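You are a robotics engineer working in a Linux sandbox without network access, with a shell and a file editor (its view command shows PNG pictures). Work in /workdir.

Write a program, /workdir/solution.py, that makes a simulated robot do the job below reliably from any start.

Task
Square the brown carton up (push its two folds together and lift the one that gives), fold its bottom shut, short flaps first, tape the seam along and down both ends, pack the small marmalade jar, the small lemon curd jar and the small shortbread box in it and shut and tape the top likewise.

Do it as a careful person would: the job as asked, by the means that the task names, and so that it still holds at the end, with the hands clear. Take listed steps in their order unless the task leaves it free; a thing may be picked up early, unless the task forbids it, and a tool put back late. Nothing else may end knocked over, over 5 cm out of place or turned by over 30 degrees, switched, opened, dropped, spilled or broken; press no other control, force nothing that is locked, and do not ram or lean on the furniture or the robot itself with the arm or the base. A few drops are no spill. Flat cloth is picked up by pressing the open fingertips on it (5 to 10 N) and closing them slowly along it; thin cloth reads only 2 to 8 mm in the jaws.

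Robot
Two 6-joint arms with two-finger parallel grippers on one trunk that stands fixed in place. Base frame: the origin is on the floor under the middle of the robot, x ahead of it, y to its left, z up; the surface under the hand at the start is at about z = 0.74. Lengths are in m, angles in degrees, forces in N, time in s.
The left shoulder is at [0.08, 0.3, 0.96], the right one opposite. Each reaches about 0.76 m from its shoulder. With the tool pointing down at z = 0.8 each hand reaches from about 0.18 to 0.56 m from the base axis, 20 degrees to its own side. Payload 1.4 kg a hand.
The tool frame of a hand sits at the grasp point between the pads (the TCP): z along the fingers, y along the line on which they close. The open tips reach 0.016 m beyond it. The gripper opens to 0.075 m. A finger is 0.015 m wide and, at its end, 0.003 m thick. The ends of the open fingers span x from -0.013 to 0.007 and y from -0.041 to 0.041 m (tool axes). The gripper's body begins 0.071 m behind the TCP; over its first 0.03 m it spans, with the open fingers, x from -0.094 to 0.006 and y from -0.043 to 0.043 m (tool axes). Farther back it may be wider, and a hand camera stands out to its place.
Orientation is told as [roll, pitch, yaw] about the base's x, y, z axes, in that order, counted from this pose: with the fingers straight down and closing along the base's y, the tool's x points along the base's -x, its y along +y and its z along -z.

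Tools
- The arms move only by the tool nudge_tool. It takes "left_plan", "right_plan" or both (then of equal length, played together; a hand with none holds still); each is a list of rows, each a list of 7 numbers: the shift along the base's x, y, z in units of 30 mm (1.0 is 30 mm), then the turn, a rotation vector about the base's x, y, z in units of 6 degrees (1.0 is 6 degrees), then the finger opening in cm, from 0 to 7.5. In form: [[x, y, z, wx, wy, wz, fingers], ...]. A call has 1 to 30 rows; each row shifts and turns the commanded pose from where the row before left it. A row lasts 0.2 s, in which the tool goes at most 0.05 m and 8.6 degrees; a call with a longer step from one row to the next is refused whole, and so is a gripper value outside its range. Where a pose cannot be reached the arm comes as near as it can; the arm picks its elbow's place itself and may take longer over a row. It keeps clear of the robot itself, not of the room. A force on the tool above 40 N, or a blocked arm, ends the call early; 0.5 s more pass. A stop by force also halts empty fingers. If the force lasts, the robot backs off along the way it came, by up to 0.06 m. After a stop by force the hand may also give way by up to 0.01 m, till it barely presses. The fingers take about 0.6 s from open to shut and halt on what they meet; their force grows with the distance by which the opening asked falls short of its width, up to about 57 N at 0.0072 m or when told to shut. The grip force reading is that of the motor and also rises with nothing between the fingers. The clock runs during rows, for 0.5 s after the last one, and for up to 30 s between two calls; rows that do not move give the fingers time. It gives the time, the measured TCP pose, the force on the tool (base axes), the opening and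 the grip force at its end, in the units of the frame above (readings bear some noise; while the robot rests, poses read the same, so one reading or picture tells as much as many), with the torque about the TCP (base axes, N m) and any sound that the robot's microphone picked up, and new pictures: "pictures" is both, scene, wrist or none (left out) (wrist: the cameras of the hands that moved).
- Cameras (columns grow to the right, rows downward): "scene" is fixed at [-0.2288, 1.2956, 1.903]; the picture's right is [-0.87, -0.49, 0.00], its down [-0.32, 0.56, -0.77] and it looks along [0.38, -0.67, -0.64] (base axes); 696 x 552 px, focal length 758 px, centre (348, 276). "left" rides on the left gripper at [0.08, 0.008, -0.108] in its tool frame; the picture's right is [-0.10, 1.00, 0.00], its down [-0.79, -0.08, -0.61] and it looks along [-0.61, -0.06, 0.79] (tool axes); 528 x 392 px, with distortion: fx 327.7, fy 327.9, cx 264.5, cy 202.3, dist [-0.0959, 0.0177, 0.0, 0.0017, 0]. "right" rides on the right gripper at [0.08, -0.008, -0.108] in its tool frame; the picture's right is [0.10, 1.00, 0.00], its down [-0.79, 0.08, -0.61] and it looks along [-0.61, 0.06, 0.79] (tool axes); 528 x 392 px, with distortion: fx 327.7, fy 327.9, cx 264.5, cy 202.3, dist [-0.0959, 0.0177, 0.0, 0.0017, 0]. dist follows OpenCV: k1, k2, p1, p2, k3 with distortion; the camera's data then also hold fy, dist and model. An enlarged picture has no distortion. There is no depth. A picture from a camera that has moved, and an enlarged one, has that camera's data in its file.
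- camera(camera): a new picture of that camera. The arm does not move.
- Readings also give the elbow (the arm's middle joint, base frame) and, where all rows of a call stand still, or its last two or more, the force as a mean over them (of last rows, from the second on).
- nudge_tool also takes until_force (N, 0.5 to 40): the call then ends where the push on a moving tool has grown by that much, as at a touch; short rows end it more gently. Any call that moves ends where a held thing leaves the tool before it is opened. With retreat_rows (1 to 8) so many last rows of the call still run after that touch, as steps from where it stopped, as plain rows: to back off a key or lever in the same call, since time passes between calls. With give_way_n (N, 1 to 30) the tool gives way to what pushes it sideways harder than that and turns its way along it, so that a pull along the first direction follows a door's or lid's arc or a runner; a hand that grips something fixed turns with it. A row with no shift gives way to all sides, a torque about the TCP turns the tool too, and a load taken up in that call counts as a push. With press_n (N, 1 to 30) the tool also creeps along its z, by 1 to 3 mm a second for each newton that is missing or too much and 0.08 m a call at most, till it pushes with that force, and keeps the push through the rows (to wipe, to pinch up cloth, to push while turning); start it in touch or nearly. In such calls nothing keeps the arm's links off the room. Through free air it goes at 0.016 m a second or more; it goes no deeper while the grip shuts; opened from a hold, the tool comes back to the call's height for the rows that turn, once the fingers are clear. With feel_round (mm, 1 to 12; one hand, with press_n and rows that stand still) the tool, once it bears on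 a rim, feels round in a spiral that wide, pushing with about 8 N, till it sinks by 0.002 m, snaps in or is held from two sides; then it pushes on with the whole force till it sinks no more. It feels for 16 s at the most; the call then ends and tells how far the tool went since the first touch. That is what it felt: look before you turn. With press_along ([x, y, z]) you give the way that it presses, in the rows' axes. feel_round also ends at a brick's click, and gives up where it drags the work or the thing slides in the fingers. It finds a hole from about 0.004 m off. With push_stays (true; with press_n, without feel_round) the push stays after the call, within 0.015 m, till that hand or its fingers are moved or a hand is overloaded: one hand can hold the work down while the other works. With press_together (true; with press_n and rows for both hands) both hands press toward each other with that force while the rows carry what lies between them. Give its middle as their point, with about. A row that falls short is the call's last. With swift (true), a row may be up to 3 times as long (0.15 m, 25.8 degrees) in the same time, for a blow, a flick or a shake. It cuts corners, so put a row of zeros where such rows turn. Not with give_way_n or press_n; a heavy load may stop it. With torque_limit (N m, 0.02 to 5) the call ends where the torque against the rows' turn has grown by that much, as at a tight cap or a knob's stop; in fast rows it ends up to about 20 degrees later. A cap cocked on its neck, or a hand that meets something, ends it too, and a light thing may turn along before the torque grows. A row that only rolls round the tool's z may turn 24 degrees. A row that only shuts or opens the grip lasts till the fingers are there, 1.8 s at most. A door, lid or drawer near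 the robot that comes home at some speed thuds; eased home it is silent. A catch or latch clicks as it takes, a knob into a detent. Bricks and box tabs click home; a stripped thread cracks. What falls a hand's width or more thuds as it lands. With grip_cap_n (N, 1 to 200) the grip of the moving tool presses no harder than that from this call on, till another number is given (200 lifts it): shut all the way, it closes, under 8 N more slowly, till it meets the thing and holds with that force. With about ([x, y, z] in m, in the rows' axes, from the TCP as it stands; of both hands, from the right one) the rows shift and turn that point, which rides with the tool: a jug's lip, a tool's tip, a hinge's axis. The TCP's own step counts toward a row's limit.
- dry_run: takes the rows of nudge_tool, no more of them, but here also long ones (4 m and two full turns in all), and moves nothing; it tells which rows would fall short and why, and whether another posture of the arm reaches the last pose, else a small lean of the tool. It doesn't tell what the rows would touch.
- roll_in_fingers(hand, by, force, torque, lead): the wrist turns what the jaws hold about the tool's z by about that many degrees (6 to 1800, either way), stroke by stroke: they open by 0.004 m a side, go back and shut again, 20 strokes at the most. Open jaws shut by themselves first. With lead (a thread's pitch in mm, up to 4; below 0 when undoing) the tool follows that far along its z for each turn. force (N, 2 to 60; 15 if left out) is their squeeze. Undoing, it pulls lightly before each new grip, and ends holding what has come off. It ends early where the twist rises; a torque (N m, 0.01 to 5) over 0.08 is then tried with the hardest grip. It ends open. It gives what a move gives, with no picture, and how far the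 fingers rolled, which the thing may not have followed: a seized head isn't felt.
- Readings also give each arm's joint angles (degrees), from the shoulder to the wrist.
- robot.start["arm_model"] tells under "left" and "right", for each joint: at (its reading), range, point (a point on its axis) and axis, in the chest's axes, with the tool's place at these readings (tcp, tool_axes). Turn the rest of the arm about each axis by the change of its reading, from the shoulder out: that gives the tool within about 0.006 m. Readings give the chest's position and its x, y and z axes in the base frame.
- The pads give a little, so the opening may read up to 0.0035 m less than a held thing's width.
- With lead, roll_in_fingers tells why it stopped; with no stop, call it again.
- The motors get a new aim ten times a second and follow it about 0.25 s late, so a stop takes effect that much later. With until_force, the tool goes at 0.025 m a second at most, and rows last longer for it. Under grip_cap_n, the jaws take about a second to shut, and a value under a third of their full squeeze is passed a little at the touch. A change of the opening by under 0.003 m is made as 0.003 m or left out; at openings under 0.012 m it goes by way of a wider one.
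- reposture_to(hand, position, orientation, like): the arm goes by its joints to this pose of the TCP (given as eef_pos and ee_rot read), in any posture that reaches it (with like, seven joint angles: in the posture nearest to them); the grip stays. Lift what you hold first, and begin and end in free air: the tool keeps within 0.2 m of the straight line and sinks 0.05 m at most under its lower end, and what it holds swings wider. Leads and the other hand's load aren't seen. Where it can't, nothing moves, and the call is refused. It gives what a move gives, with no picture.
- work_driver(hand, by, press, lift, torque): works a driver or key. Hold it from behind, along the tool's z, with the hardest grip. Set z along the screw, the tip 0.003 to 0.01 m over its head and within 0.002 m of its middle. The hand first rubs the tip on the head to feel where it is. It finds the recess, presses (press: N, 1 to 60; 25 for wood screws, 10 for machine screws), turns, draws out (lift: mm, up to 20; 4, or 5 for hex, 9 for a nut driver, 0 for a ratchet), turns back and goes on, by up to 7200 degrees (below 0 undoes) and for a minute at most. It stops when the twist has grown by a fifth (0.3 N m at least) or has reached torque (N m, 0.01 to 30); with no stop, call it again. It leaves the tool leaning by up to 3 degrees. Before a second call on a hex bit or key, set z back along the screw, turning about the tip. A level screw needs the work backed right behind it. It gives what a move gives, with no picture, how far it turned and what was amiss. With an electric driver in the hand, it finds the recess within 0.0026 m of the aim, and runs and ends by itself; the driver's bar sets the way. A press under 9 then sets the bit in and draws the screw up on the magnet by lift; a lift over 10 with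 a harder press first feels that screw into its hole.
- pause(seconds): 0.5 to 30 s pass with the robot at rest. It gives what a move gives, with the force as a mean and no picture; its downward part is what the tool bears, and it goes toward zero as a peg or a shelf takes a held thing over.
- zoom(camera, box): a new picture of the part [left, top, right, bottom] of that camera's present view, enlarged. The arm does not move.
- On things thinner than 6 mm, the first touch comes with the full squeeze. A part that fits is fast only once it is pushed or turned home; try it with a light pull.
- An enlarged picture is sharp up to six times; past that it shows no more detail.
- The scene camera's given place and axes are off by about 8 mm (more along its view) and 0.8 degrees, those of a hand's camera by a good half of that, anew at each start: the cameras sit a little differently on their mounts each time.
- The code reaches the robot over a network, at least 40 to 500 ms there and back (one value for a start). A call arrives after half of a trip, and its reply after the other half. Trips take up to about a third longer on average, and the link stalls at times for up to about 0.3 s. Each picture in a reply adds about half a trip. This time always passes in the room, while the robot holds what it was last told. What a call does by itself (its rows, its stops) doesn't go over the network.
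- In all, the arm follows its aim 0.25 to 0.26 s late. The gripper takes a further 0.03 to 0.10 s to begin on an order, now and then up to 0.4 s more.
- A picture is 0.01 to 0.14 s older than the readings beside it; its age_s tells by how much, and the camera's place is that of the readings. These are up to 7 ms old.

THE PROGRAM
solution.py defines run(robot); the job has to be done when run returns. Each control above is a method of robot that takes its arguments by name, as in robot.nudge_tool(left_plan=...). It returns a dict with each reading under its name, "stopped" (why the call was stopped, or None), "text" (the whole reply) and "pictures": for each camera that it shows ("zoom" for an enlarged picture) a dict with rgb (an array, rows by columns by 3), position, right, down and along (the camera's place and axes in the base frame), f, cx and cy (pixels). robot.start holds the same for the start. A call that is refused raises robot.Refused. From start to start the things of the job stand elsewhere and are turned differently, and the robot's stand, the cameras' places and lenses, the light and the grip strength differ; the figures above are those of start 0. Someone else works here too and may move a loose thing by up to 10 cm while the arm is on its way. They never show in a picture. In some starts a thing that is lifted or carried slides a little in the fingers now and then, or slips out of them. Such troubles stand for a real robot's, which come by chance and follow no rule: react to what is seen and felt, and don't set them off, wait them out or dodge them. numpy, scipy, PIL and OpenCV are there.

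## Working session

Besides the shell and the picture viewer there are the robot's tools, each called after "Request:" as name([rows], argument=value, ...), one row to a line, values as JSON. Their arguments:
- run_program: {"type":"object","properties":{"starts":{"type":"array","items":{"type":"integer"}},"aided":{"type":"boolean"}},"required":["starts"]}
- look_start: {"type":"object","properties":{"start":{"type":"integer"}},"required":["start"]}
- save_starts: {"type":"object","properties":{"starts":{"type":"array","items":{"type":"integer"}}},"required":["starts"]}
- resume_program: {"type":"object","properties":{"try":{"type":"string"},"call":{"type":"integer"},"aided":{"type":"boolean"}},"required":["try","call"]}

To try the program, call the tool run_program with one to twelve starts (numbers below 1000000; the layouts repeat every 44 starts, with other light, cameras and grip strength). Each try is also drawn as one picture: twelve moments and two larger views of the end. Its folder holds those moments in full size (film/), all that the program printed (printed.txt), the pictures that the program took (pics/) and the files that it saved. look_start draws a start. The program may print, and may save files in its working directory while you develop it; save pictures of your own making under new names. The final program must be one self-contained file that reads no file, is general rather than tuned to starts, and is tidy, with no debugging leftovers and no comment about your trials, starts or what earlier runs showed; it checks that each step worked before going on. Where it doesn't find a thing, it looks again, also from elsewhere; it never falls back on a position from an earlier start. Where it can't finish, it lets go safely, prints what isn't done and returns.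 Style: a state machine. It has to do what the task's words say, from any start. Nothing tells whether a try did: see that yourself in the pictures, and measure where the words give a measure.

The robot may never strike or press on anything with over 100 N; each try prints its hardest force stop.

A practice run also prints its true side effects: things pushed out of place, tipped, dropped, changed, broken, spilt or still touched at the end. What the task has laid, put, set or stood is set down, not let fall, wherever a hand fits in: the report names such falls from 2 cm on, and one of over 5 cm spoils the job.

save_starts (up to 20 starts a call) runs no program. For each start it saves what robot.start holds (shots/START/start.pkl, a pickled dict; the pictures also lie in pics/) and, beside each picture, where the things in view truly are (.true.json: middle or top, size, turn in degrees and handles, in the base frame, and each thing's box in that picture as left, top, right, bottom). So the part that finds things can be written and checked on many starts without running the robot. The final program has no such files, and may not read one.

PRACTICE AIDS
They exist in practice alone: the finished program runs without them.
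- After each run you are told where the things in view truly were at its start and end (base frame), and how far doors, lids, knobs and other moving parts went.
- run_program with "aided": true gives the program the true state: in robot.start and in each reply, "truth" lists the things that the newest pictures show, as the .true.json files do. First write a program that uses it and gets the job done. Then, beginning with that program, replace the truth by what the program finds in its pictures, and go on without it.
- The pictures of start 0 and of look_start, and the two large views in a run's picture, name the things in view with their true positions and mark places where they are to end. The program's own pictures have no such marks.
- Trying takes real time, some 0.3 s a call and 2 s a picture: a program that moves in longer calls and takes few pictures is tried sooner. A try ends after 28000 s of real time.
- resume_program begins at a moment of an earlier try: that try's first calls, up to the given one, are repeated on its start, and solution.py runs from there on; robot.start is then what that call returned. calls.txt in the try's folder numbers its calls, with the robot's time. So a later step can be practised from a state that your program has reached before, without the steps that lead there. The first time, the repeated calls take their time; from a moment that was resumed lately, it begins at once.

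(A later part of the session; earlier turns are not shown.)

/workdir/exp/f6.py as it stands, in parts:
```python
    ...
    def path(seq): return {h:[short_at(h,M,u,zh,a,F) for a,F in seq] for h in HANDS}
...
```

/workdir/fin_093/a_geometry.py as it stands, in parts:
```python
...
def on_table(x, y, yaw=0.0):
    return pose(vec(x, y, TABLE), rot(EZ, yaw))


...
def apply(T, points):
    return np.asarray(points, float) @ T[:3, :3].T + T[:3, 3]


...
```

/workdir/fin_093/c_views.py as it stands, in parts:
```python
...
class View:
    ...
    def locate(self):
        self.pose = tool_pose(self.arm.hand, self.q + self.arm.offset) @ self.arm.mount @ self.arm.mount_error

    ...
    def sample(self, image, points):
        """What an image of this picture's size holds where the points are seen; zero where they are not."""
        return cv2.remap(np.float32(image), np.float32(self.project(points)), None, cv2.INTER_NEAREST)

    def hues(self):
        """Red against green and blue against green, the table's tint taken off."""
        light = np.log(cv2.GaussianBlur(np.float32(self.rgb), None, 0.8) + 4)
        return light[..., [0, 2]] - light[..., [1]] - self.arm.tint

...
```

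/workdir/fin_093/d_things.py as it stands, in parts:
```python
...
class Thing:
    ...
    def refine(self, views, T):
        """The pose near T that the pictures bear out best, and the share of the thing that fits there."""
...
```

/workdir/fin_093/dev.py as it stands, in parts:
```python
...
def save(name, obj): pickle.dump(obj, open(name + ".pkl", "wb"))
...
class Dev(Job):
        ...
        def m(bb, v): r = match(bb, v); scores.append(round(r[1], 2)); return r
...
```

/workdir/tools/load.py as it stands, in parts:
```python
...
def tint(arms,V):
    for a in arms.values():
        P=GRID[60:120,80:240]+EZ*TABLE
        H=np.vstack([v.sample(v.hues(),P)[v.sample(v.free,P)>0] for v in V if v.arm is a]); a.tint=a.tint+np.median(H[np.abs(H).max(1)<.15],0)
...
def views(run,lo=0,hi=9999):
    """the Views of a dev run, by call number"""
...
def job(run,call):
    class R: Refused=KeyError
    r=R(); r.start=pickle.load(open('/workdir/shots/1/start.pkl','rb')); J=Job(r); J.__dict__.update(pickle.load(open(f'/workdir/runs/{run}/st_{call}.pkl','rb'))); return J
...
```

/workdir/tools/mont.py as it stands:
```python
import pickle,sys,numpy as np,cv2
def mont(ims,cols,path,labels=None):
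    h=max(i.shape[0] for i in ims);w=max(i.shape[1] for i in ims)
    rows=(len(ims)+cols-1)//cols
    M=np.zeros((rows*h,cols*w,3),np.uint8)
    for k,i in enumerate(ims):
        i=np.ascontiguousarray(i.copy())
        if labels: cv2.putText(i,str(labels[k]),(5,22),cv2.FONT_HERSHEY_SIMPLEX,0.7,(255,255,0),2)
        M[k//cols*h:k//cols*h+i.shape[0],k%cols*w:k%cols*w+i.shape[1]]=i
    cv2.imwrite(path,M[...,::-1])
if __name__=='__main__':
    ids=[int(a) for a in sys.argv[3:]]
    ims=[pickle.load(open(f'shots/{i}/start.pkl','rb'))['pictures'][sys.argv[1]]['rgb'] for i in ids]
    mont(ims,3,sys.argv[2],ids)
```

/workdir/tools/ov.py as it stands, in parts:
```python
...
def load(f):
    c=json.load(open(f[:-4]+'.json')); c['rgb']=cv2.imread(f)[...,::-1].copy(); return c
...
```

```bash
cd /workdir && cat fin/f_bench.py; ls runs/094_start51/pics | head -30; cat tools/sv.py
```

```text
# ---------------------------------------------------------------- the bench: what is where, looking, taking and setting down


class Bench(Mover):
    """The arms together with what is known of the table and the things on it."""

    def __init__(self, robot):
        super().__init__(robot)
        self.flat, self.leaflet, self.gun = flat_carton(), leaflet(), tape_gun()
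        self.items = [shortbread(), jar("lemon curd jar", "curd", "yellow"), jar("marmalade jar", "marmalade", "orange")]
        self.edges, self.box, self.packed = None, None, []
        self.holding, self.grip_on, self.grip_width = dict.fromkeys(HANDS), None, 0.0

    def free_hands(self):
        return [h for h in HANDS if not self.holding[h]]

    def loose_things(self):
        things = [self.leaflet, self.gun, *self.items] + [self.flat] * (self.box is None)
        return [t for t in things if t.pose is not None and t not in self.packed and t not in self.holding.values()]

    def obstacles(self, without=None):
        """The things on the table, and room for a wall beyond each of its sides."""
        blocks = [b for t in self.loose_things() + [self.box] if t not in (None, without) for b in t.blocks()]
        if self.edges is not None:
            right, left = self.edges[:, 1]
            blocks += [block(np.eye(4), (0.1, y - 0.2, 0), (1.2, y + 0.2, 2)) for y in (right - 0.27, left + 0.27)]
        return blocks

    def on_top(self, points, margin):
        return ((points[..., :2] > self.edges[0] + margin) & (points[..., :2] < self.edges[1] - margin)).all(-1)

    def room(self, hand, T, blocks, opening=0.075, margin=4):
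        """The least gap between the arm, with its tool at T, and the trunk or the blocks; -1 where it cannot get there."""
        if joint_margin(hand, T) < margin:
            return -1.0
        centres, radii = arm_balls(hand, solve_arm(hand, T), opening)
        return (distance_to(TRUNK + blocks, centres) - radii).min()

    def cramp(self, poses):
        """The least amount by which the wrists have to be drawn in for poses(amount) to stay off the trunk."""
        return next((amount for amount in (0, 0.5, 1, 1.5) if all(self.room(h, T, [], 0.06, 0) > -0.002 for h, T in poses(amount))), 2)

    # Looking

    def view(self, hand):
        return View(self.arms[hand], self.arms[OTHER[hand]], self.robot.camera(camera=hand)["pictures"][hand])

    def vantage(self, hand, target, rises, other):
        """A pose from which this hand's camera has a good view of the target, clear of the other arm's balls."""
        blocks = self.obstacles()
        for rise, distance, turn in itertools.product((*rises, 45, 35), (0.43, 0.39, 0.35), (0, -15, 15, -30, 30, -45)):
            T = gaze(target - lean(rot(EZ, turn * SIDE[hand]) @ outward(hand, target), 90 - rise) * distance, target)
            if self.room(hand, T, blocks, margin=6) > 0.03:
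                balls = arm_balls(hand, solve_arm(hand, T), 0.075)
                if other is None or between_balls(balls, other).min() > 0.04:
                    return T, balls
        raise Trouble(f"the {hand} hand finds no place to look from")

    def look(self, target, hands, rises=(45, 55)):
        goals, other = {}, self.arms[OTHER[hands[0]]].balls() if len(hands) == 1 else None
        for hand in sorted(hands, key=lambda h: target[1] * -SIDE[h]):
            goals[hand], other = self.vantage(hand, target, rises, other)
        if any(apart(T, self.goal(h))[0] > 0.02 or self.arms[h].grip < 7.5 for h, T in goals.items()):
            self.travel(grip=7.5, **goals)
        return [self.view(h) for h in hands]

    def survey_views(self, shift=0 * EZ):
        views = []
        for pair in zip(SURVEY, SURVEY[::-1]):
            mirrored = [(h, vec(1, SIDE[h], 1), *entry) for h, entry in zip(HANDS, pair) if not self.holding[h]]
            goals = {h: gaze((camera + shift) * m, vec(*target, TABLE + 0.02) * m, roll * m[1]) for h, m, camera, target, roll in mirrored}
            try:
                self.travel(grip=7.5, **goals)
            except Trouble:
                continue
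            views += [self.view(h) for h in goals]
        return views

    def find_table(self, views):
        for arm in self.arms.values():
            middle = GRID[60:120, 80:240] + EZ * TABLE
            hues = np.vstack([v.sample(v.hues(), middle)[v.sample(v.free, middle) > 0] for v in views if v.arm is arm])
            tint = vec(np.percentile(hues[:, 0], 30), np.percentile(hues[:, 1], 65))
            for within in (0.15, 0.1):
                tint = np.median(hues[np.abs(hues - tint).max(1) < within], 0)
            arm.tint = arm.tint + tint
        top = cv2.morphologyEx(np.uint8(from_above(views, "table", 0) > 0), cv2.MORPH_OPEN, np.ones((5, 5)))
        _, patches, sizes, _ = cv2.connectedComponentsWithStats(top)
        places = GRID[(sizes[patches, cv2.CC_STAT_AREA] > 2000) & (top > 0)]
        if len(places) < 6000:
            raise Trouble("the table is not seen")
        self.edges = np.percentile(places[:, :2], (0.4, 99.6), axis=0)

    def search(self, thing, views, within=9.0):
        """Look for a thing in these pictures, on the table and away from the others. Tells whether it is there."""
        allowed = self.on_top(GRID, 0.1 if thing is self.leaflet else 0.04) & (distance_to(self.obstacles(thing), GRID + EZ * (TABLE + 0.005)) > 0.012)
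        if thing.pose is not None:
            allowed &= norm(GRID - thing.pose[:3, 3] * LEVEL, axis=-1) < within
        T, share = thing.search(views, allowed, 42 if thing is self.leaflet else thing.period // 2)
        if share < thing.least_share or not self.on_top(T[:3, 3], 0.015):
            return False
        alike = [T @ pose(0 * EZ, rot(EZ, turn)) for turn in range(0, 360, thing.period)]
        thing.pose = T if thing.pose is None else min(alike, key=lambda U: apart(U, thing.pose)[1])
        return True

    def find(self, thing, views, hands):
        """Find a thing where it should be, else near there, else anywhere from other places."""
        T, share = thing.refine(views, thing.pose)
        if share > thing.least_share + 0.1 and apart(T, thing.pose)[0] < 0.025:
            thing.pose = T
        elif not (self.search(thing, self.look(thing.pose[:3, 3], hands, (65, 55)), 0.2) or self.search(thing, self.survey_views())):
            raise Trouble(f"the {thing.name} is not seen")

    def orient_flat(self, views):
        """Tell the flat carton's ends apart by the dark slits between the flaps of its upper layer."""
        def darkness(T):
            patch = apply(T, [[(x, y, 0.011) for x in np.arange(-0.045, -0.014, 0.001)] for y in np.r_[-0.11:-0.05:0.004, 0.054:0.114:0.004]])
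            lines = np.vstack([v.sample(v.rgb[..., 0], patch)[v.sample(v.free, patch).min(1) > 0] for v in views] + [np.ones((1, 31))])
            return (1 - lines.min(1) / np.median(lines, 1)).mean()

        self.flat.pose = max((self.flat.pose @ pose(0 * EZ, rot(EZ, turn)) for turn in (0, 180)), key=darkness)

    def see_flat(self):
        self.find(self.flat, self.look(self.flat.pose[:3, 3], HANDS, (50,)), HANDS)

    def see_box(self):
        """Find the squared carton with the free hands' cameras; where it is not as expected, try other places and postures."""
        box, hands = self.box, self.free_hands()
        expected = box.numbers()
        views = self.look(box.middle(), hands)
        score = box.match(views)
        if score[1] < 0.75 or norm(box.place[:2] - expected[:2]) > 0.04:
            views += self.look(box.middle(), hands, (60, 33))
            near, found = (box.match(views), box.lying, box.numbers()), []
            for box.lying, turn in itertools.product((box.lying, not box.lying), range(0, 360, 45)):
                numbers, score = fit(views, box.shape, expected + turn * np.eye(8)[2], (0.04, 0.04, 15, 0, 0, 0, 0, 0))
                found.append((score[0] * (1 - abs(wrap(numbers[2] - expected[2])) / 6000), box.lying, numbers))
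            _, box.lying, numbers = max(found, key=lambda entry: entry[0])
            box.take(numbers)
            score = box.match(views)
            if score[0] < 1.03 * near[0][0]:
                score, box.lying, numbers = near
                box.take(numbers)
        if score[1] < 0.6:
            box.take(expected)
            raise Trouble("the carton is not seen")
        return views

    # Taking and setting down

    def free_places(self, thing, blocks, turns, cost):
        """Poses in which the thing lies on the table clear of the blocks, the cheapest first."""
        x, y, turn = (a.ravel() for a in np.meshgrid(np.arange(0.2, 0.7, 0.02), np.arange(-0.1, 0.64, 0.02) * SIDE[thing.hand], turns))
        places = pose(np.column_stack([x, y, x * 0 + TABLE]), rot(EZ, turn))
        centres = thing.balls[:, :3] @ places[:, :3, :3].transpose(0, 2, 1) + places[:, None, :3, 3]
        fits = (self.on_top(centres, 0.03) & (centres[..., 0] > 0.21)).all(1)
        fits[fits] = (distance_to(blocks, centres[fits]) - thing.balls[:, 3]).min(1) > 0.01
        return sorted(places[fits], key=cost)

    def takes(self, thing, grips, rolls=(0,)):
        """The ways to take a thing: the turn of its pose that is meant, the grip that it ends in, and that grip as it is first made."""
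        hand, blocks, ways = thing.hand, self.obstacles(thing), []
        for roll, grip, turn in itertools.product(rolls, grips, range(0, 360, thing.period)):
            first = turned(grip, grip[:3, 3], EX, roll)
            T = thing.pose @ pose(0 * EZ, rot(EZ, turn)) @ first
            room = min(self.room(hand, U, blocks) for U in (T, self.hover(hand, T)))
            if room > 0.002:
                ways.append((abs(roll) + abs(grip[0, 2]) * 40 + abs(solve_arm(hand, T)[5]) / 9 + max(0, 0.02 - room) * 2000, turn, grip, first))
        return [way[1:] for way in sorted(ways, key=lambda way: way[0])]

    def hover(self, hand, T, distance=0.09):
        return eased(hand, shifted(T, unit(EZ - T[:3, 2]) * distance))

    def lift(self, thing, turn, grip, first):
        """Take a thing, after a last look at it from just above, and lift it off the table."""
        hand, arm, turn = thing.hand, self.arms[thing.hand], pose(0 * EZ, rot(EZ, turn))
        self.travel(grip=7.5, **{hand: self.hover(hand, thing.pose @ turn @ first)})
        planned = thing.pose
        self.find(thing, [self.view(hand)], [hand])
        if apart(planned, thing.pose)[0] > 0.025 or abs(wrap(azimuth(planned[:3, 0]) - azimuth(thing.pose[:3, 0]))) > 12:
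            raise Trouble(f"the {thing.name} has been moved")
        T = thing.pose @ turn @ first
        if apart(self.goal(hand), T)[0] > 0.12:
            self.travel(**{hand: self.hover(hand, T)})
        self.move(step=0.02, **{hand: [self.hover(hand, T, 0.035), T]})
        self.settle([hand], 0.0025)
        self.grip_width = self.fingers(hand, 0, 200 if thing is self.gun else 30)
        if not thing.widths[0] < self.grip_width < thing.widths[1]:
            self.fingers(hand, 7.5)
            raise Trouble(f"the {thing.name} is not held right")
        self.holding[hand], self.grip_on = thing, grip
        balls = np.column_stack([apply(inv(grip), thing.balls[:, :3]), thing.balls[:, 3]])
        arm.carry([balls], thing.weight, apply(inv(grip), (-0.02 * (thing is self.gun), 0, 0.03)), apply(inv(grip), ROLLER * (thing is self.gun)))
        self.move(step=0.02, **{hand: eased(hand, shifted(T, EZ * 0.035))})

    def still_held(self, thing):
        return abs(self.width(thing.hand) - self.grip_width) < 0.008

    def check_held(self, thing):
        if not self.still_held(thing):
            raise Trouble(f"the {thing.name} has slipped")

    def release(self, thing, opening=7.5):
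        """Let the table or the carton take the weight, then open the fingers."""
        hand = thing.hand
        self.arms[hand].carry()
        self.move(loose=True, **{hand: (self.goal(hand), -EZ * 2)})
        self.fingers(hand, opening)
        self.holding[hand] = None

    def set_down(self, thing, place):
        hand, T = thing.hand, place @ self.grip_on
        self.travel(**{hand: eased(hand, shifted(T, EZ * 0.03))})
        thing.pose = place
        self.check_held(thing)
        self.move(step=0.01, loose=True, **{hand: shifted(T, EZ * 0.002)})
        self.release(thing)
        self.move(loose=True, **{hand: self.hover(hand, T, 0.06)})

    def plan_shift(self, thing, grips, places, next_grip=None, rolls=(0,)):
        """A way to take a thing, with the first of the places that the hand can serve and where it can take it with the next grip."""
        hand, blocks, ways = thing.hand, self.obstacles(thing), self.takes(thing, grips, rolls)[:6]
        for place, way in itertools.product(places() if ways else (), ways):
            if all(self.room(hand, place @ grip, blocks, margin=7) > 0.012 for grip in (way[1], way[1] if next_grip is None else next_grip)):
                return thing, way, place

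    def shift(self, plans):
        """Carry out the first of the plans that came to something."""
        for thing, way, place in filter(None, plans):
            self.lift(thing, *way)
            return self.set_down(thing, place)
        raise Trouble("there is no room to move what has to be moved")
000_left.json
000_left.png
000_right.json
000_right.png
000_scene.json
000_scene.png
002_left.json
002_left.png
003_right.json
003_right.png
006_left.json
006_left.png
007_right.json
007_right.png
009_left.json
009_left.png
010_right.json
010_right.png
013_left.json
013_left.png
014_right.json
014_right.png
016_left.json
016_left.png
017_right.json
017_right.png
020_left.json
020_left.png
021_right.json
021_right.png
exec(open('/workdir/tools/load.py').read())
for run in sys.argv[1:]:
    c=min(int(os.path.basename(f)[3:-4]) for f in glob.glob(f'/workdir/runs/{run}/st_*.pkl') if 'st_0.' not in f)
    V=list(views(run,0,c).values()); J=job(run,c); t0=vec(-0.03,-0.1)
    for a in J.arms.values(): a.tint=t0
    for th in (J.flat,J.leaflet,J.gun,*J.items): th.pose=None
    for v in V: v.arm=J.arms[v.hand]; v.locate()
    J.find_table(V)
    print(run,'tint',[(a.tint-t0).round(3) for a in J.arms.values()],J.edges.ravel())
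    for th in (J.flat,J.leaflet,J.gun,*J.items):
        ok=J.search(th,V); print('  ',th.name,ok, ok and (mm(th.pose[:2,3]),round(azimuth(th.pose[:3,0])),round(th.refine(V,th.pose)[1],2),[round(th.refine([v for v in V if v.hand==h],th.pose)[1],2) for h in HANDS]))
```

```bash
cd /workdir && cat tools/load.py; cat fin/c_views.py; grep -n "" runs/094_start69/log.txt | sed -n '/FIND c44/,/c50/p' | cut -c1-220; ls runs/094_start69/pics | tr '\n' ' ' | cut -c1-900
```

```text
import glob,pickle,sys,os,time,json
src=''.join(open(f).read() for f in sorted(glob.glob('/workdir/fin/[a-z]_*.py')))
exec(compile(src,'fin','exec'),globals())
np.set_printoptions(precision=3,suppress=True,linewidth=200); cv2.setNumThreads(1)
def log(*a): print(*a)
def mm(v): return np.round(np.asarray(v)*1000).astype(int)
sys.path.insert(0,'/workdir/tools')
from mont import mont
def survey(n,run='069',cal=True):
    d=glob.glob(f'/workdir/runs/{run}_start{n}')[0]; D=pickle.load(open(d+'/survey.pkl','rb')); start=pickle.load(open(f'/workdir/shots/{n}/start.pkl','rb'))
    arms={h:Arm(h,start) for h in HANDS}; V=[]
    fs=sorted(f for f in glob.glob(d+'/pics/*.png') if '/000_' not in f)
    V+=[View(arms[h],arms[OTHER[h]],start['pictures'][h]) for h in HANDS]
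    for k in range(0,len(D['data']),2):
        for h,way,c in D['data'][k:k+2]: arms[h].way=way; arms[h].q=arms[h].joints(camera_pose(c)@inv(arms[h].mount))
        for (h,way,c),f in zip(D['data'][k:k+2],fs[k:k+2]):
            assert h in f; V.append(View(arms[h],arms[OTHER[h]],dict(c,rgb=cv2.imread(f)[...,::-1].copy())))
    pts=None
    if cal:
        f=f'/tmp/cal{run}_{n}.pkl'
        if cal=='new' or not os.path.exists(f):
            pts=calibrate(arms,V); pickle.dump((pts,[v.q for v in V],{h:(a.offset,a.mount_error) for h,a in arms.items()}),open(f,'wb'))
        pts,qs,c=pickle.load(open(f,'rb'))
        for h in HANDS: arms[h].offset,arms[h].mount_error=c[h]
        for v,q in zip(V,qs): v.q=q; v.locate()
    return arms,V,D['truth'],pts
def fr(t): return on_table(*t['centre'][:2],t.get('yaw',0))
def tint(arms,V):
    for a in arms.values():
        P=GRID[60:120,80:240]+EZ*TABLE
        H=np.vstack([v.sample(v.hues(),P)[v.sample(v.free,P)>0] for v in V if v.arm is a]); a.tint=a.tint+np.median(H[np.abs(H).max(1)<.15],0)
def true_poses(tr,n):
    c=tr.get('brown carton') or [t for f in glob.glob(f'/workdir/shots/{n}/pics/*.true.json') for t in json.load(open(f))['things'] if t['name']=='brown carton']
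    if isinstance(c,list): c=c[0] if c else None
    a,b=np.array(tr['brown carton left wall']['centre']),np.array(tr['brown carton back wall']['centre']); u=unit((b-a)*LEVEL)
    C=(a+b)/2+u*.015
    return {'carton':on_table(C[0],C[1],azimuth(u)),'gun':fr(tr['red tape gun']),'short':fr(tr['small shortbread box']),'marm':fr(tr['small marmalade jar']),'lemon':fr(tr['small lemon curd jar'])}
def draw(v,parts):
    im=v.rgb.copy()
    for c,_ in parts: cv2.polylines(im,[outline(v.project(c))],True,(0,255,255),1,cv2.LINE_AA,shift=3)
    return im
import types
_m=types.ModuleType('sol'); sys.modules['sol']=_m
for _c in (Arm,Thing,Box,View): setattr(_m,_c.__name__,_c)
def views(run,lo=0,hi=9999):
    """the Views of a dev run, by call number"""
    d=f'/workdir/runs/{run}'; S=pickle.load(open(d+'/shots.pkl','rb')); fs=sorted((f for f in glob.glob(d+'/pics/*.png') if '/000_' not in f and 'zoom' not in f and 'scene' not in f),key=lambda f:int(os.path.basename(f).split('_')[0]))[-len(S):]
    out={}
    for (n,h,P,K,q,free,tint_),f in zip(S,fs):
        if not lo<=n<=hi: continue
        assert h in f; v=View.__new__(View); v.rgb=cv2.undistort(cv2.imread(f)[...,::-1].copy(),K,np.array([-0.0959,0.0177,0,0.0017,0]) if 0 else np.array(_dist(f),float))
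        v.pose,v.lens,v.q,v.maps,v.n,v.hand=P,K,q,{},n,h; v.free=np.unpackbits(free).reshape(v.rgb.shape[:2]); v.arm=types.SimpleNamespace(tint=tint_,hand=h); out[n]=v
    return out
def _dist(f):
    j=json.load(open(f[:-4]+'.json')); return j.get('dist') or j['camera']['dist']
def job(run,call):
    class R: Refused=KeyError
    r=R(); r.start=pickle.load(open('/workdir/shots/1/start.pkl','rb')); J=Job(r); J.__dict__.update(pickle.load(open(f'/workdir/runs/{run}/st_{call}.pkl','rb'))); return J
def boxat(run,call): return pickle.load(open(f'/workdir/runs/{run}/box_{call}.pkl','rb'))
def show(ims,cols=3,scale=.85): mont([cv2.resize(i,None,fx=scale,fy=scale) for i in ims],cols,'/workdir/view/m.png')
def flatten(v,T,xs=(-.16,.16),ys=(-.08,.08),res=.0007):
    """the top of a box with frame T, ends folded out, as seen in view v"""
    X,Y=np.meshgrid(np.arange(*xs,res),np.arange(ys[1],ys[0],-res)); e=LONG+.003
    P=np.stack([np.clip(X,-e,e),Y,.002-np.maximum(np.abs(X)-e,0)],-1)
    return cv2.remap(v.rgb,np.float32(v.project(apply(T,P))),None,cv2.INTER_CUBIC)
def plot(X,title,xr,yr,w=660,h=200):
    im=np.full((h,w,3),255,np.uint8); f=lambda x,y:(int((x-xr[0])/(xr[1]-xr[0])*w),int((yr[1]-y)/(yr[1]-yr[0])*h))
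    for y in np.linspace(*yr,5): cv2.line(im,f(xr[0],y),f(xr[1],y),(200,200,200))
    for x in range(0,int(xr[1]),100): cv2.line(im,f(x,yr[0]),f(x,yr[1]),(220,220,220))
    for k,c in zip(range(1,X.shape[1]),((255,0,0),(0,160,0),(0,0,255),(200,0,200),(0,180,180),(0,0,0))):
        for a,b in zip(X,X[1:]): cv2.line(im,f(a[0],a[k]),f(b[0],b[k]),c,1,cv2.LINE_AA)
    cv2.putText(im,title,(5,15),0,.5,(0,0,0),1); return im


# ---------------------------------------------------------------- the hands' cameras

# Where the left hand's camera stands, what it looks at and how it is rolled; the right hand's are mirrored.
SURVEY = (((0.22, 0.25, 1.10), (0.31, 0.39), 0), ((0.20, 0.31, 1.12), (0.50, 0.33), 0), ((0.26, 0.35, 1.00), (0.60, 0.02), -20),
          ((0.30, 0.37, 1.08), (0.55, 0.08), 35), ((0.33, 0.30, 1.06), (0.62, 0.05), 75), ((0.19, 0.24, 1.13), (0.50, 0.0), 0),
          ((0.24, 0.22, 1.00), (0.68, 0.0), 15), ((0.30, 0.17, 1.04), (0.65, 0.0), -75), ((0.25, 0.12, 1.05), (0.62, 0.15), -35),
          ((0.22, 0.13, 1.10), (0.34, -0.01), 0))

# The joints' zero errors: their mean and their spread. The shoulder's and the elbow's go with the wrist's, the tool's point being about right.
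ZERO_ERROR = vec(-0.2, 0.2, -0.45, 0, 0, 0)
ZERO_SPREAD = np.array([[0.13, 0, 0, -0.16, 0.7, 0], [0, 0.13, 0, 1.02, 0, 0], [0, 0, 0.13, -1.2, 0, 0], *(2 * np.eye(6)[3:])])
MOUNT_SPREAD = vec(0.003, 0.003, 0.005, 0.35, 0.35, 0.35)
JOINT_SCATTER = vec(0.07, 0.05, 0.05, 0.05, 0.16, 0.06)

# The lowest and the highest hues of each colour, how softly it ends, and how much a pixel of another colour speaks against it.
COLOURS = {"table": ((-0.045, -0.07), (0.035, 0.06), 0.02, -1), "card": ((0.13, -0.9), (0.62, -0.08), 0.06, -1),
           "green": ((-2, -2), (-0.13, 0.3), 0.08, -1), "printed green": ((-2, -2), (-0.1, 0.3), 0.08, -0.3),
           "orange": ((0.22, -2), (2, 0.1), 0.08, -1), "marmalade": ((0.3, -2), (2, 0.1), 0.08, -0.2),
           "yellow": ((0.03, -3), (0.4, -0.2), 0.06, -1), "curd": ((0.0, -3), (0.35, -0.35), 0.06, -0.2),
           "red": ((0.4, -0.45), (3, 0.3), 0.1, -1), "amber": ((0.22, -3), (1.0, -0.15), 0.1, -1)}


class View:
    """A picture from a hand's camera, freed of distortion, with where it was taken and which part of it the arms leave free."""

    def __init__(self, arm, other, shot):
        self.arm = arm
        self.lens = np.array([[shot["f"], 0, shot["cx"] - 0.5], [0, shot.get("fy", shot["f"]), shot["cy"] - 0.5], [0, 0, 1]])
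        self.rgb = cv2.undistort(shot["rgb"], self.lens, np.array(shot.get("dist", [0] * 5), float))
        read = arm.joints(camera_pose(shot) @ inv(arm.mount))
        self.q = read + arm.slack(read)
        self.locate()
        self.maps, self.free = {}, np.ones(self.rgb.shape[:2], np.uint8)
        for centres, radii in (arm.balls(self.q + arm.offset), other.balls()):
            depths = (centres - self.pose[:3, 3]) @ self.pose[:3, 2]
            for centre, pixel, radius, depth in zip(centres, self.project(centres), radii, depths):
                size = shot["f"] * (radius + 0.003) * norm(centre - self.pose[:3, 3]) / depth ** 2
                if depth > 2.2 * radius and size < 150:
                    cv2.circle(self.free, (int(pixel[0]), int(pixel[1])), int(size), 0, -1)
        self.free[230:] = cv2.erode(self.free, np.ones((1, 25)))[230:]
        self.free[-60:] = 0

    def locate(self):
        self.pose = tool_pose(self.arm.hand, self.q + self.arm.offset) @ self.arm.mount @ self.arm.mount_error

    def project(self, points):
        """Pixel places of points in the base frame."""
        p = (points - self.pose[:3, 3]) @ self.pose[:3, :3]
        return p[..., :2] / np.maximum(p[..., 2:], 0.01) * self.lens.diagonal()[:2] + self.lens[:2, 2]

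    def rays(self, pixels):
        """Directions through pixels, in the camera's axes."""
        return np.concatenate([(pixels - self.lens[:2, 2]) / self.lens.diagonal()[:2], np.ones_like(pixels[..., :1])], -1)

    def sample(self, image, points):
        """What an image of this picture's size holds where the points are seen; zero where they are not."""
        return cv2.remap(np.float32(image), np.float32(self.project(points)), None, cv2.INTER_NEAREST)

    def hues(self):
        """Red against green and blue against green, the table's tint taken off."""
        light = np.log(cv2.GaussianBlur(np.float32(self.rgb), None, 0.8) + 4)
        return light[..., [0, 2]] - light[..., [1]] - self.arm.tint

    def evidence(self, colour):
        """For each pixel, from -1 to 1, how much it speaks for a colour or for an edge."""
        if colour not in self.maps:
            if colour == "edge":
                light = np.log(cv2.GaussianBlur(np.float32(self.rgb), None, 1.0) + 10)
                score = np.tanh(norm(np.gradient(light, axis=(0, 1)), axis=0).max(-1) / 0.05) - 0.3
            elif colour == "no table":
                score = -self.evidence("table")
            else:
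                low, high, soft, least = COLOURS[colour]
                hues = self.hues()
                score = np.clip(np.minimum(hues - low, high - hues).min(-1) / soft, least, 1)
            self.maps[colour] = np.float32(score * self.free)
        return self.maps[colour]


def shared_spots(views):
    """Spots that several pictures show: for each sighting its picture, its spot and its ray."""
    rays, looks = [], []
    for view in views:
        found, look = cv2.SIFT_create(900, contrastThreshold=0.02).detectAndCompute(cv2.cvtColor(view.rgb, cv2.COLOR_RGB2GRAY), view.free)
        rays.append(view.rays(np.reshape([k.pt for k in found], (-1, 2)) - 0.25))
        looks.append(np.sqrt(look / look.sum(1, keepdims=True)) if found else [])
    first, links = np.cumsum([0] + [len(r) for r in rays]), []
    for i, j in itertools.combinations([i for i, r in enumerate(rays) if len(r) > 9], 2):
        gap = np.sqrt(np.maximum(2 - 2 * looks[i] @ looks[j].T, 0))
        best, nearest = gap.argmin(1), np.partition(gap, 1, axis=1)
        a = np.flatnonzero((nearest[:, 0] < 0.8 * nearest[:, 1]) & (gap.argmin(0)[best] == np.arange(len(gap))))
        normals = np.cross(views[j].pose[:3, 3] - views[i].pose[:3, 3], rays[i][a] @ views[i].pose[:3, :3].T)
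        a = a[np.abs((normals * (rays[j][best[a]] @ views[j].pose[:3, :3].T)).sum(1)) < 0.22 * norm(normals, axis=1)]
        fits = cv2.findEssentialMat(rays[i][a, :2], rays[j][best[a], :2], np.eye(3), cv2.RANSAC, 0.999, 0.0036)[1] if len(a) > 7 else None
        if fits is not None and fits.sum() > 7 and fits.mean() > 0.4:
            links += [(first[i] + k, first[j] + best[k]) for k in a[fits[:, 0] > 0]]
    if len(links) < 200:
        raise Trouble("the pictures have too little in common")
    spot = connected_components(coo_matrix((np.ones(len(links)), np.transpose(links)), (first[-1],) * 2), False)[1]
    picture = np.repeat(np.arange(len(views)), np.diff(first))
    seen = np.zeros((spot.max() + 1, len(views)))
    np.add.at(seen, (spot, picture), 1)
    keep = ((seen.sum(1) > 1) & (seen.max(1) == 1))[spot]
    return picture[keep], np.unique(spot[keep], return_inverse=True)[1], np.vstack(rays)[keep]


def calibrate(arms, views):
    """Find the joints' zero errors and the cameras' mounting errors that make all the pictures agree. Gives the spots' places."""
    picture, spot, rays = shared_spots(views)
    read, n = [view.q for view in views], 24 + 6 * len(views)

    def cameras(errors):
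        """The cameras' poses with these errors (in units of their spread), and how each error shifts and turns them."""
        motion = np.zeros((len(views), 6, n))
        for k, view in enumerate(views):
            arm, own = view.arm, np.arange(6) + 12 * HANDS.index(view.arm.hand)
            mount, scatter = errors[own + 6] * MOUNT_SPREAD, np.arange(6) + 24 + 6 * k
            arm.offset, arm.mount_error = ZERO_ERROR + ZERO_SPREAD @ errors[own], pose(mount[:3], from_rotvec(mount[3:]))
            view.q = read[k] + JOINT_SCATTER * errors[scatter]
            view.locate()
            _, points, axes = arm_frames(arm.hand, view.q + arm.offset)
            by_joint = np.radians(np.vstack([np.cross(axes, view.pose[:3, 3] - points).T, axes.T]))
            by_mount = np.kron(np.diag([1, math.radians(1)]), view.pose[:3, :3])
            motion[k][:, np.r_[own, own + 6, scatter]] = np.hstack([by_joint @ ZERO_SPREAD, by_mount * MOUNT_SPREAD, by_joint * JOINT_SCATTER])
        return np.array([view.pose for view in views]), motion

    def per_spot(values):
        return (coo_matrix((np.ones(len(spot)), (spot, np.arange(len(spot))))) @ values.reshape(len(spot), -1)).reshape(-1, *values.shape[1:])

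    errors = np.zeros(n)
    for tolerance in np.array([30, 15, 8, 4, 2, 1.5, 1, 1, 1]) / 330:
        C, motion = cameras(errors)
        R, eye = C[picture, :3, :3], C[picture, :3, 3]
        if tolerance > 1.9 / 330:
            along = (R @ rays[..., None]) / norm(rays, axis=1)[:, None, None]
            across = np.eye(3) * 1.00001 - along @ along.transpose(0, 2, 1)
            points = np.linalg.solve(per_spot(across), per_spot(across @ eye[..., None] + 1e-5 * along))[..., 0]
        for points_only in (True, False):
            reach = points[spot] - eye
            p = (reach[:, None] @ R)[:, 0]
            z = np.maximum(p[:, 2:], 0.05)
            off = p[:, :2] / z - rays[:, :2]
            weight = ((p[:, 2] > 0.05) / np.hypot(tolerance, norm(off, axis=1)))[:, None, None]
            by_point = weight * (R[..., :2] - R[..., 2:] * (p[:, :2] / z)[:, None]).transpose(0, 2, 1) / z[..., None]
            by_error = np.concatenate([-by_point, np.cross(by_point, reach[:, None])], 2) @ motion[picture]
            J = np.concatenate([by_error, weight * off[..., None]], 2)
            pull = per_spot(by_point.transpose(0, 2, 1) @ J)
            shift = np.linalg.solve(per_spot(by_point.transpose(0, 2, 1) @ by_point) + 10 * np.eye(3), pull)
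            H = np.tensordot(J, J, [(0, 1)] * 2) - np.tensordot(pull, shift, [(0, 1)] * 2)
            step = np.zeros(n) if points_only else -np.linalg.solve(H[:n, :n] + np.eye(n), H[:n, n] + errors)
            errors, points = errors + step, points - shift @ np.r_[step, 1]
    cameras(errors)
    log("calibrate", len(off), (np.median(norm(off, axis=1)) * 330).round(2), [a.offset.round(1).tolist() for a in arms.values()])
    if np.median(norm(off, axis=1)) > 1.5 / 330:
        raise Trouble("the pictures do not agree")
    return points[per_spot(1.0 * (norm(off, axis=1) < 1.5 / 330)) > 2]
28:  FIND c44 shortbread box [356, -329] -> [360, -332] 10 share 0.79 | true [0] None None
29:   c45 t84 lift:1248<lift:1497 R[-7, -2, 0] a2 f[0, 1, 5] w75 
30:   c46 t85 settle:573<lift:1249 R[1, 0, 0] a1 f[-6, -2, 2] w75 
31:   c47 t88 fingers:577<lift:1250 R[3, 1, 0] a1 f[-7, -2, 4] w56 
32:   c48 t90 fingers:577<lift:1252 R[3, 2, 0] a1 f[0, 0, 0] w75 
33:!! TROUBLE make_room the shortbread box is not held right ['make_room:1494', 'shift:1293', 'lift:1497', 'lift:1253']
34:   c49 t93 travel:562<withdraw:1988 R[2, -6, 1] a2 f[0, 1, -4] w75 
35:   c50 t94 travel:562<withdraw:1988 L[1, 0, -3] a1 f[6, 1, 1] w75 
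000_left.json 000_left.png 000_right.json 000_right.png 000_scene.json 000_scene.png 002_left.json 002_left.png 003_right.json 003_right.png 006_left.json 006_left.png 007_right.json 007_right.png 009_left.json 009_left.png 010_right.json 010_right.png 013_left.json 013_left.png 014_right.json 014_right.png 016_left.json 016_left.png 017_right.json 017_right.png 020_left.json 020_left.png 021_right.json 021_right.png 023_left.json 023_left.png 024_right.json 024_right.png 027_left.json 027_left.png 028_right.json 028_right.png 030_left.json 030_left.png 031_right.json 031_right.png 034_left.json 034_left.png 035_right.json 035_right.png 039_right.json 039_right.png 053_right.json 053_right.png 064_right.json 064_right.png 075_right.json 075_right.png 085_right.json 085_right.png 095_left.json 095_left.png 109_left.json 109_left.png 110_right.json 110_right.png 120_left.json 120_left.png 
```

```bash
cd /workdir && python3 - <<'E'
from PIL import Image
import glob
fs=sorted(glob.glob('runs/094_start51/pics/0[0-3]*_left.png'))[:8]
W=Image.new('RGB',(1400,520))
for i,f in enumerate(fs): W.paste(Image.open(f).resize((350,260)),((i%4)*350,(i//4)*260))
W.save('view/m.png')
fs=[f for f in sorted(glob.glob('runs/094_start69/pics/*_right.png')) if 43<=int(f.split('/')[-1][:3])<=70]
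print(fs)
W=Image.new('RGB',(1056,392))
for i,f in enumerate(fs[:2]): W.paste(Image.open(f),(i*528,0))
W.save('view/n.png')
E
```

```text
['runs/094_start69/pics/053_right.png', 'runs/094_start69/pics/064_right.png']
```

View /workdir/view/m.png

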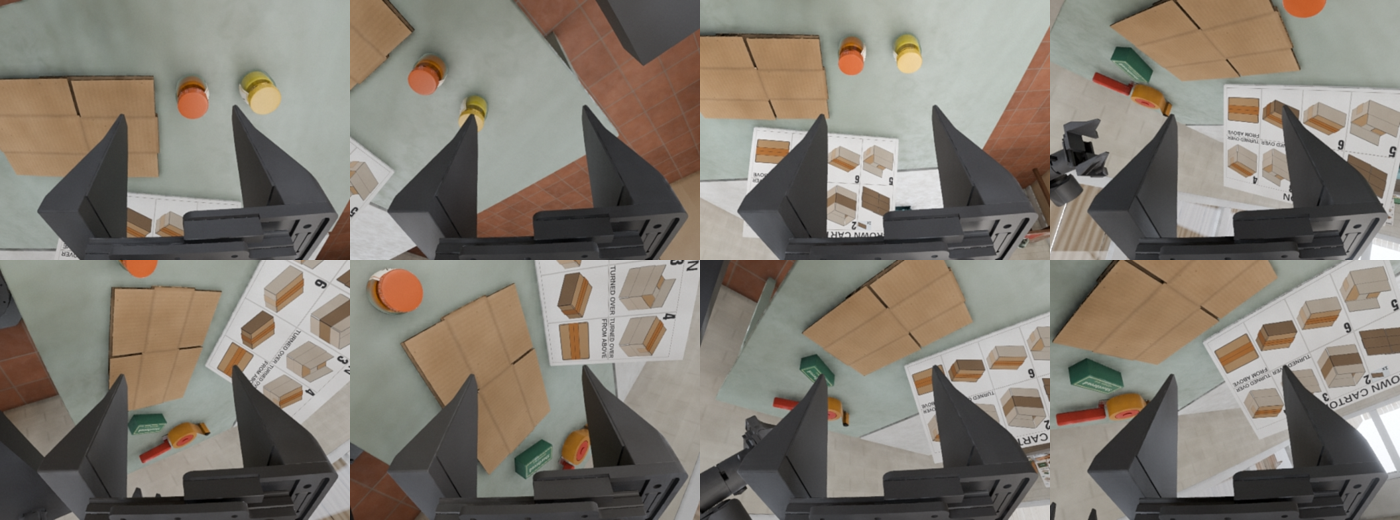

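View /workdir/view/n.png

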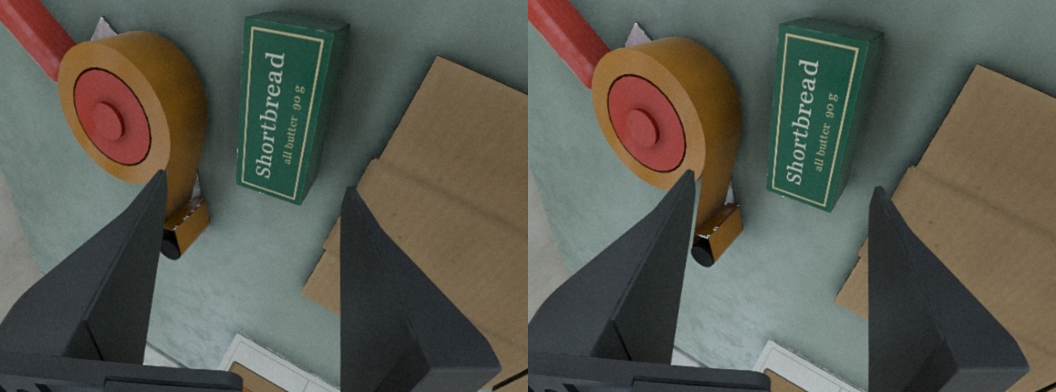

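```bash
cd /workdir && grep -H "fingers:.*<lift" runs/08[3-9]*/log.txt runs/09*/log.txt | grep -v w75 | awk '{print $1,$NF}' | sed 's/runs.//; s/.log.txt://' | awk '{a[$1]=a[$1]" "$2} END{for(k in a) print k,a[k]}' | sort; cat > /tmp/h.py <<'E'
exec(open('/workdir/tools/load.py').read())
def probe(run, jars):
    c=min(int(os.path.basename(f)[3:-4]) for f in glob.glob(f'/workdir/runs/{run}/st_*.pkl') if 'st_0.' not in f)
    V=list(views(run,0,c).values()); J=job(run,c)
    for v in V: v.arm=J.arms[v.hand]; v.locate()
    print(run,'tint',[a.tint.round(2).tolist() for a in J.arms.values()],J.edges.ravel())
    for th,xy in zip(J.items[1:],jars or (None,None)):
        T=th.pose if xy is None else on_table(*xy,0)
        out=[]
        for v in V:
            if v.hand!='left': continue
            P=apply(T,np.array([[(x,y,.062) for x in (-.008,0,.008) for y in (-.008,0,.008)]]))
            if v.sample(v.free,P).min()>0: out.append(np.median(v.sample(v.hues(),P)[0],0).round(2).tolist())
        print('  ',th.name,'lid',np.round(out,2).tolist(),'share',round(th.refine(V,T)[1],2))
probe('094_start51',[(.428,.371),(.422,.268)])
for r in ['094_start60','094_start65','094_start69','089_start55','089_start63','089_start75']: probe(r,None)
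E
python3 /tmp/h.py
```

```text
083_start22  w22 w0 w43 w43 w22 w22 w49 w44 w43 w22 w22 w22 w22
083_start34  w22 w49 w43 w43 w22 w22 w49 w43 w43 w22 w22 w22 w22
083_start36  w22 w49 w43 w44 w22 w22 w49 w43 w44 w22 w22 w22
083_start42  w22 w49 w43 w43 w22 w22 w49 w43 w43 w22 w22 w22
087_start14  w22
088_start14  w22
089_start55  w22 w49 w43 w22 w22 w49 w43 w43 w22 w22 w22
089_start63  w22 w43 w49 w22 w22 w22 w22 w22 w49 w43 w46
089_start75  w22 w43 w49 w43 w22 w22 w52 w49 w43 w42 w22 w22 w22
093_start63  w22
094_start60  w22 w46 w52 w42
094_start65  w22 w49 w22 w22 w49 w43 w43 w22 w22 w22
094_start69  w22 w56 w56 w56 w56 w43 w22 w22 w56 w74
094_start51 tint [[-0.04, -0.06], [-0.04, -0.06]] [ 0.25  -0.635  0.935  0.64 ]
   lemon curd jar lid [[0.16, -0.22], [0.2, -0.44]] share 0.48
   marmalade jar lid [[0.57, -0.27], [0.66, -0.43], [0.66, -0.41], [0.43, -0.11]] share 0.82
094_start60 tint [[-0.03, -0.1], [-0.04, -0.11]] [ 0.2   -0.595  0.875  0.665]
   lemon curd jar lid [[0.18, -0.23]] share 0.37
   marmalade jar lid [[0.53, -0.2], [0.68, -0.43], [0.71, -0.54], [0.42, -0.09]] share 0.65
094_start65 tint [[-0.05, -0.12], [-0.05, -0.14]] [ 0.195 -0.535  0.86   0.73 ]
   lemon curd jar lid [[0.22, -0.49]] share 0.45
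   marmalade jar lid [[0.69, -0.42]] share 0.77
094_start69 tint [[-0.07, -0.04], [-0.11, -0.04]] [ 0.2  -0.72  0.89  0.54]
   lemon curd jar lid [[0.24, -0.7], [0.19, -0.3], [0.22, -0.46], [0.24, -0.67], [0.23, -0.61], [0.23, -0.62], [0.22, -0.46], [0.22, -0.44]] share 0.39
   marmalade jar lid [[0.67, -0.38], [0.49, -0.14], [0.54, -0.15], [0.54, -0.16], [0.73, -0.57], [0.67, -0.41], [0.74, -0.55], [0.73, -0.54], [0.74, -0.57]] share 0.7
089_start55 tint [[-0.08, -0.03], [-0.03, -0.03]] [ 0.205 -0.585  0.89   0.685]
   lemon curd jar lid [[0.16, -0.2], [0.19, -0.34], [0.17, -0.26]] share 0.21
   marmalade jar lid [[0.32, -0.04]] share 0.68
089_start63 tint [[-0.02, -0.12], [-0.02, -0.11]] [ 0.14  -0.635  0.83   0.64 ]
   lemon curd jar lid [[0.2, -0.38]] share 0.77
   marmalade jar lid [] share 0.82
089_start75 tint [[-0.09, -0.05], [-0.1, -0.05]] [ 0.12  -0.74   0.79   0.545]
   lemon curd jar lid [[0.28, -1.09]] share 0.84
   marmalade jar lid [[0.83, -0.82], [0.75, -0.45], [0.83, -0.74]] share 0.72
```

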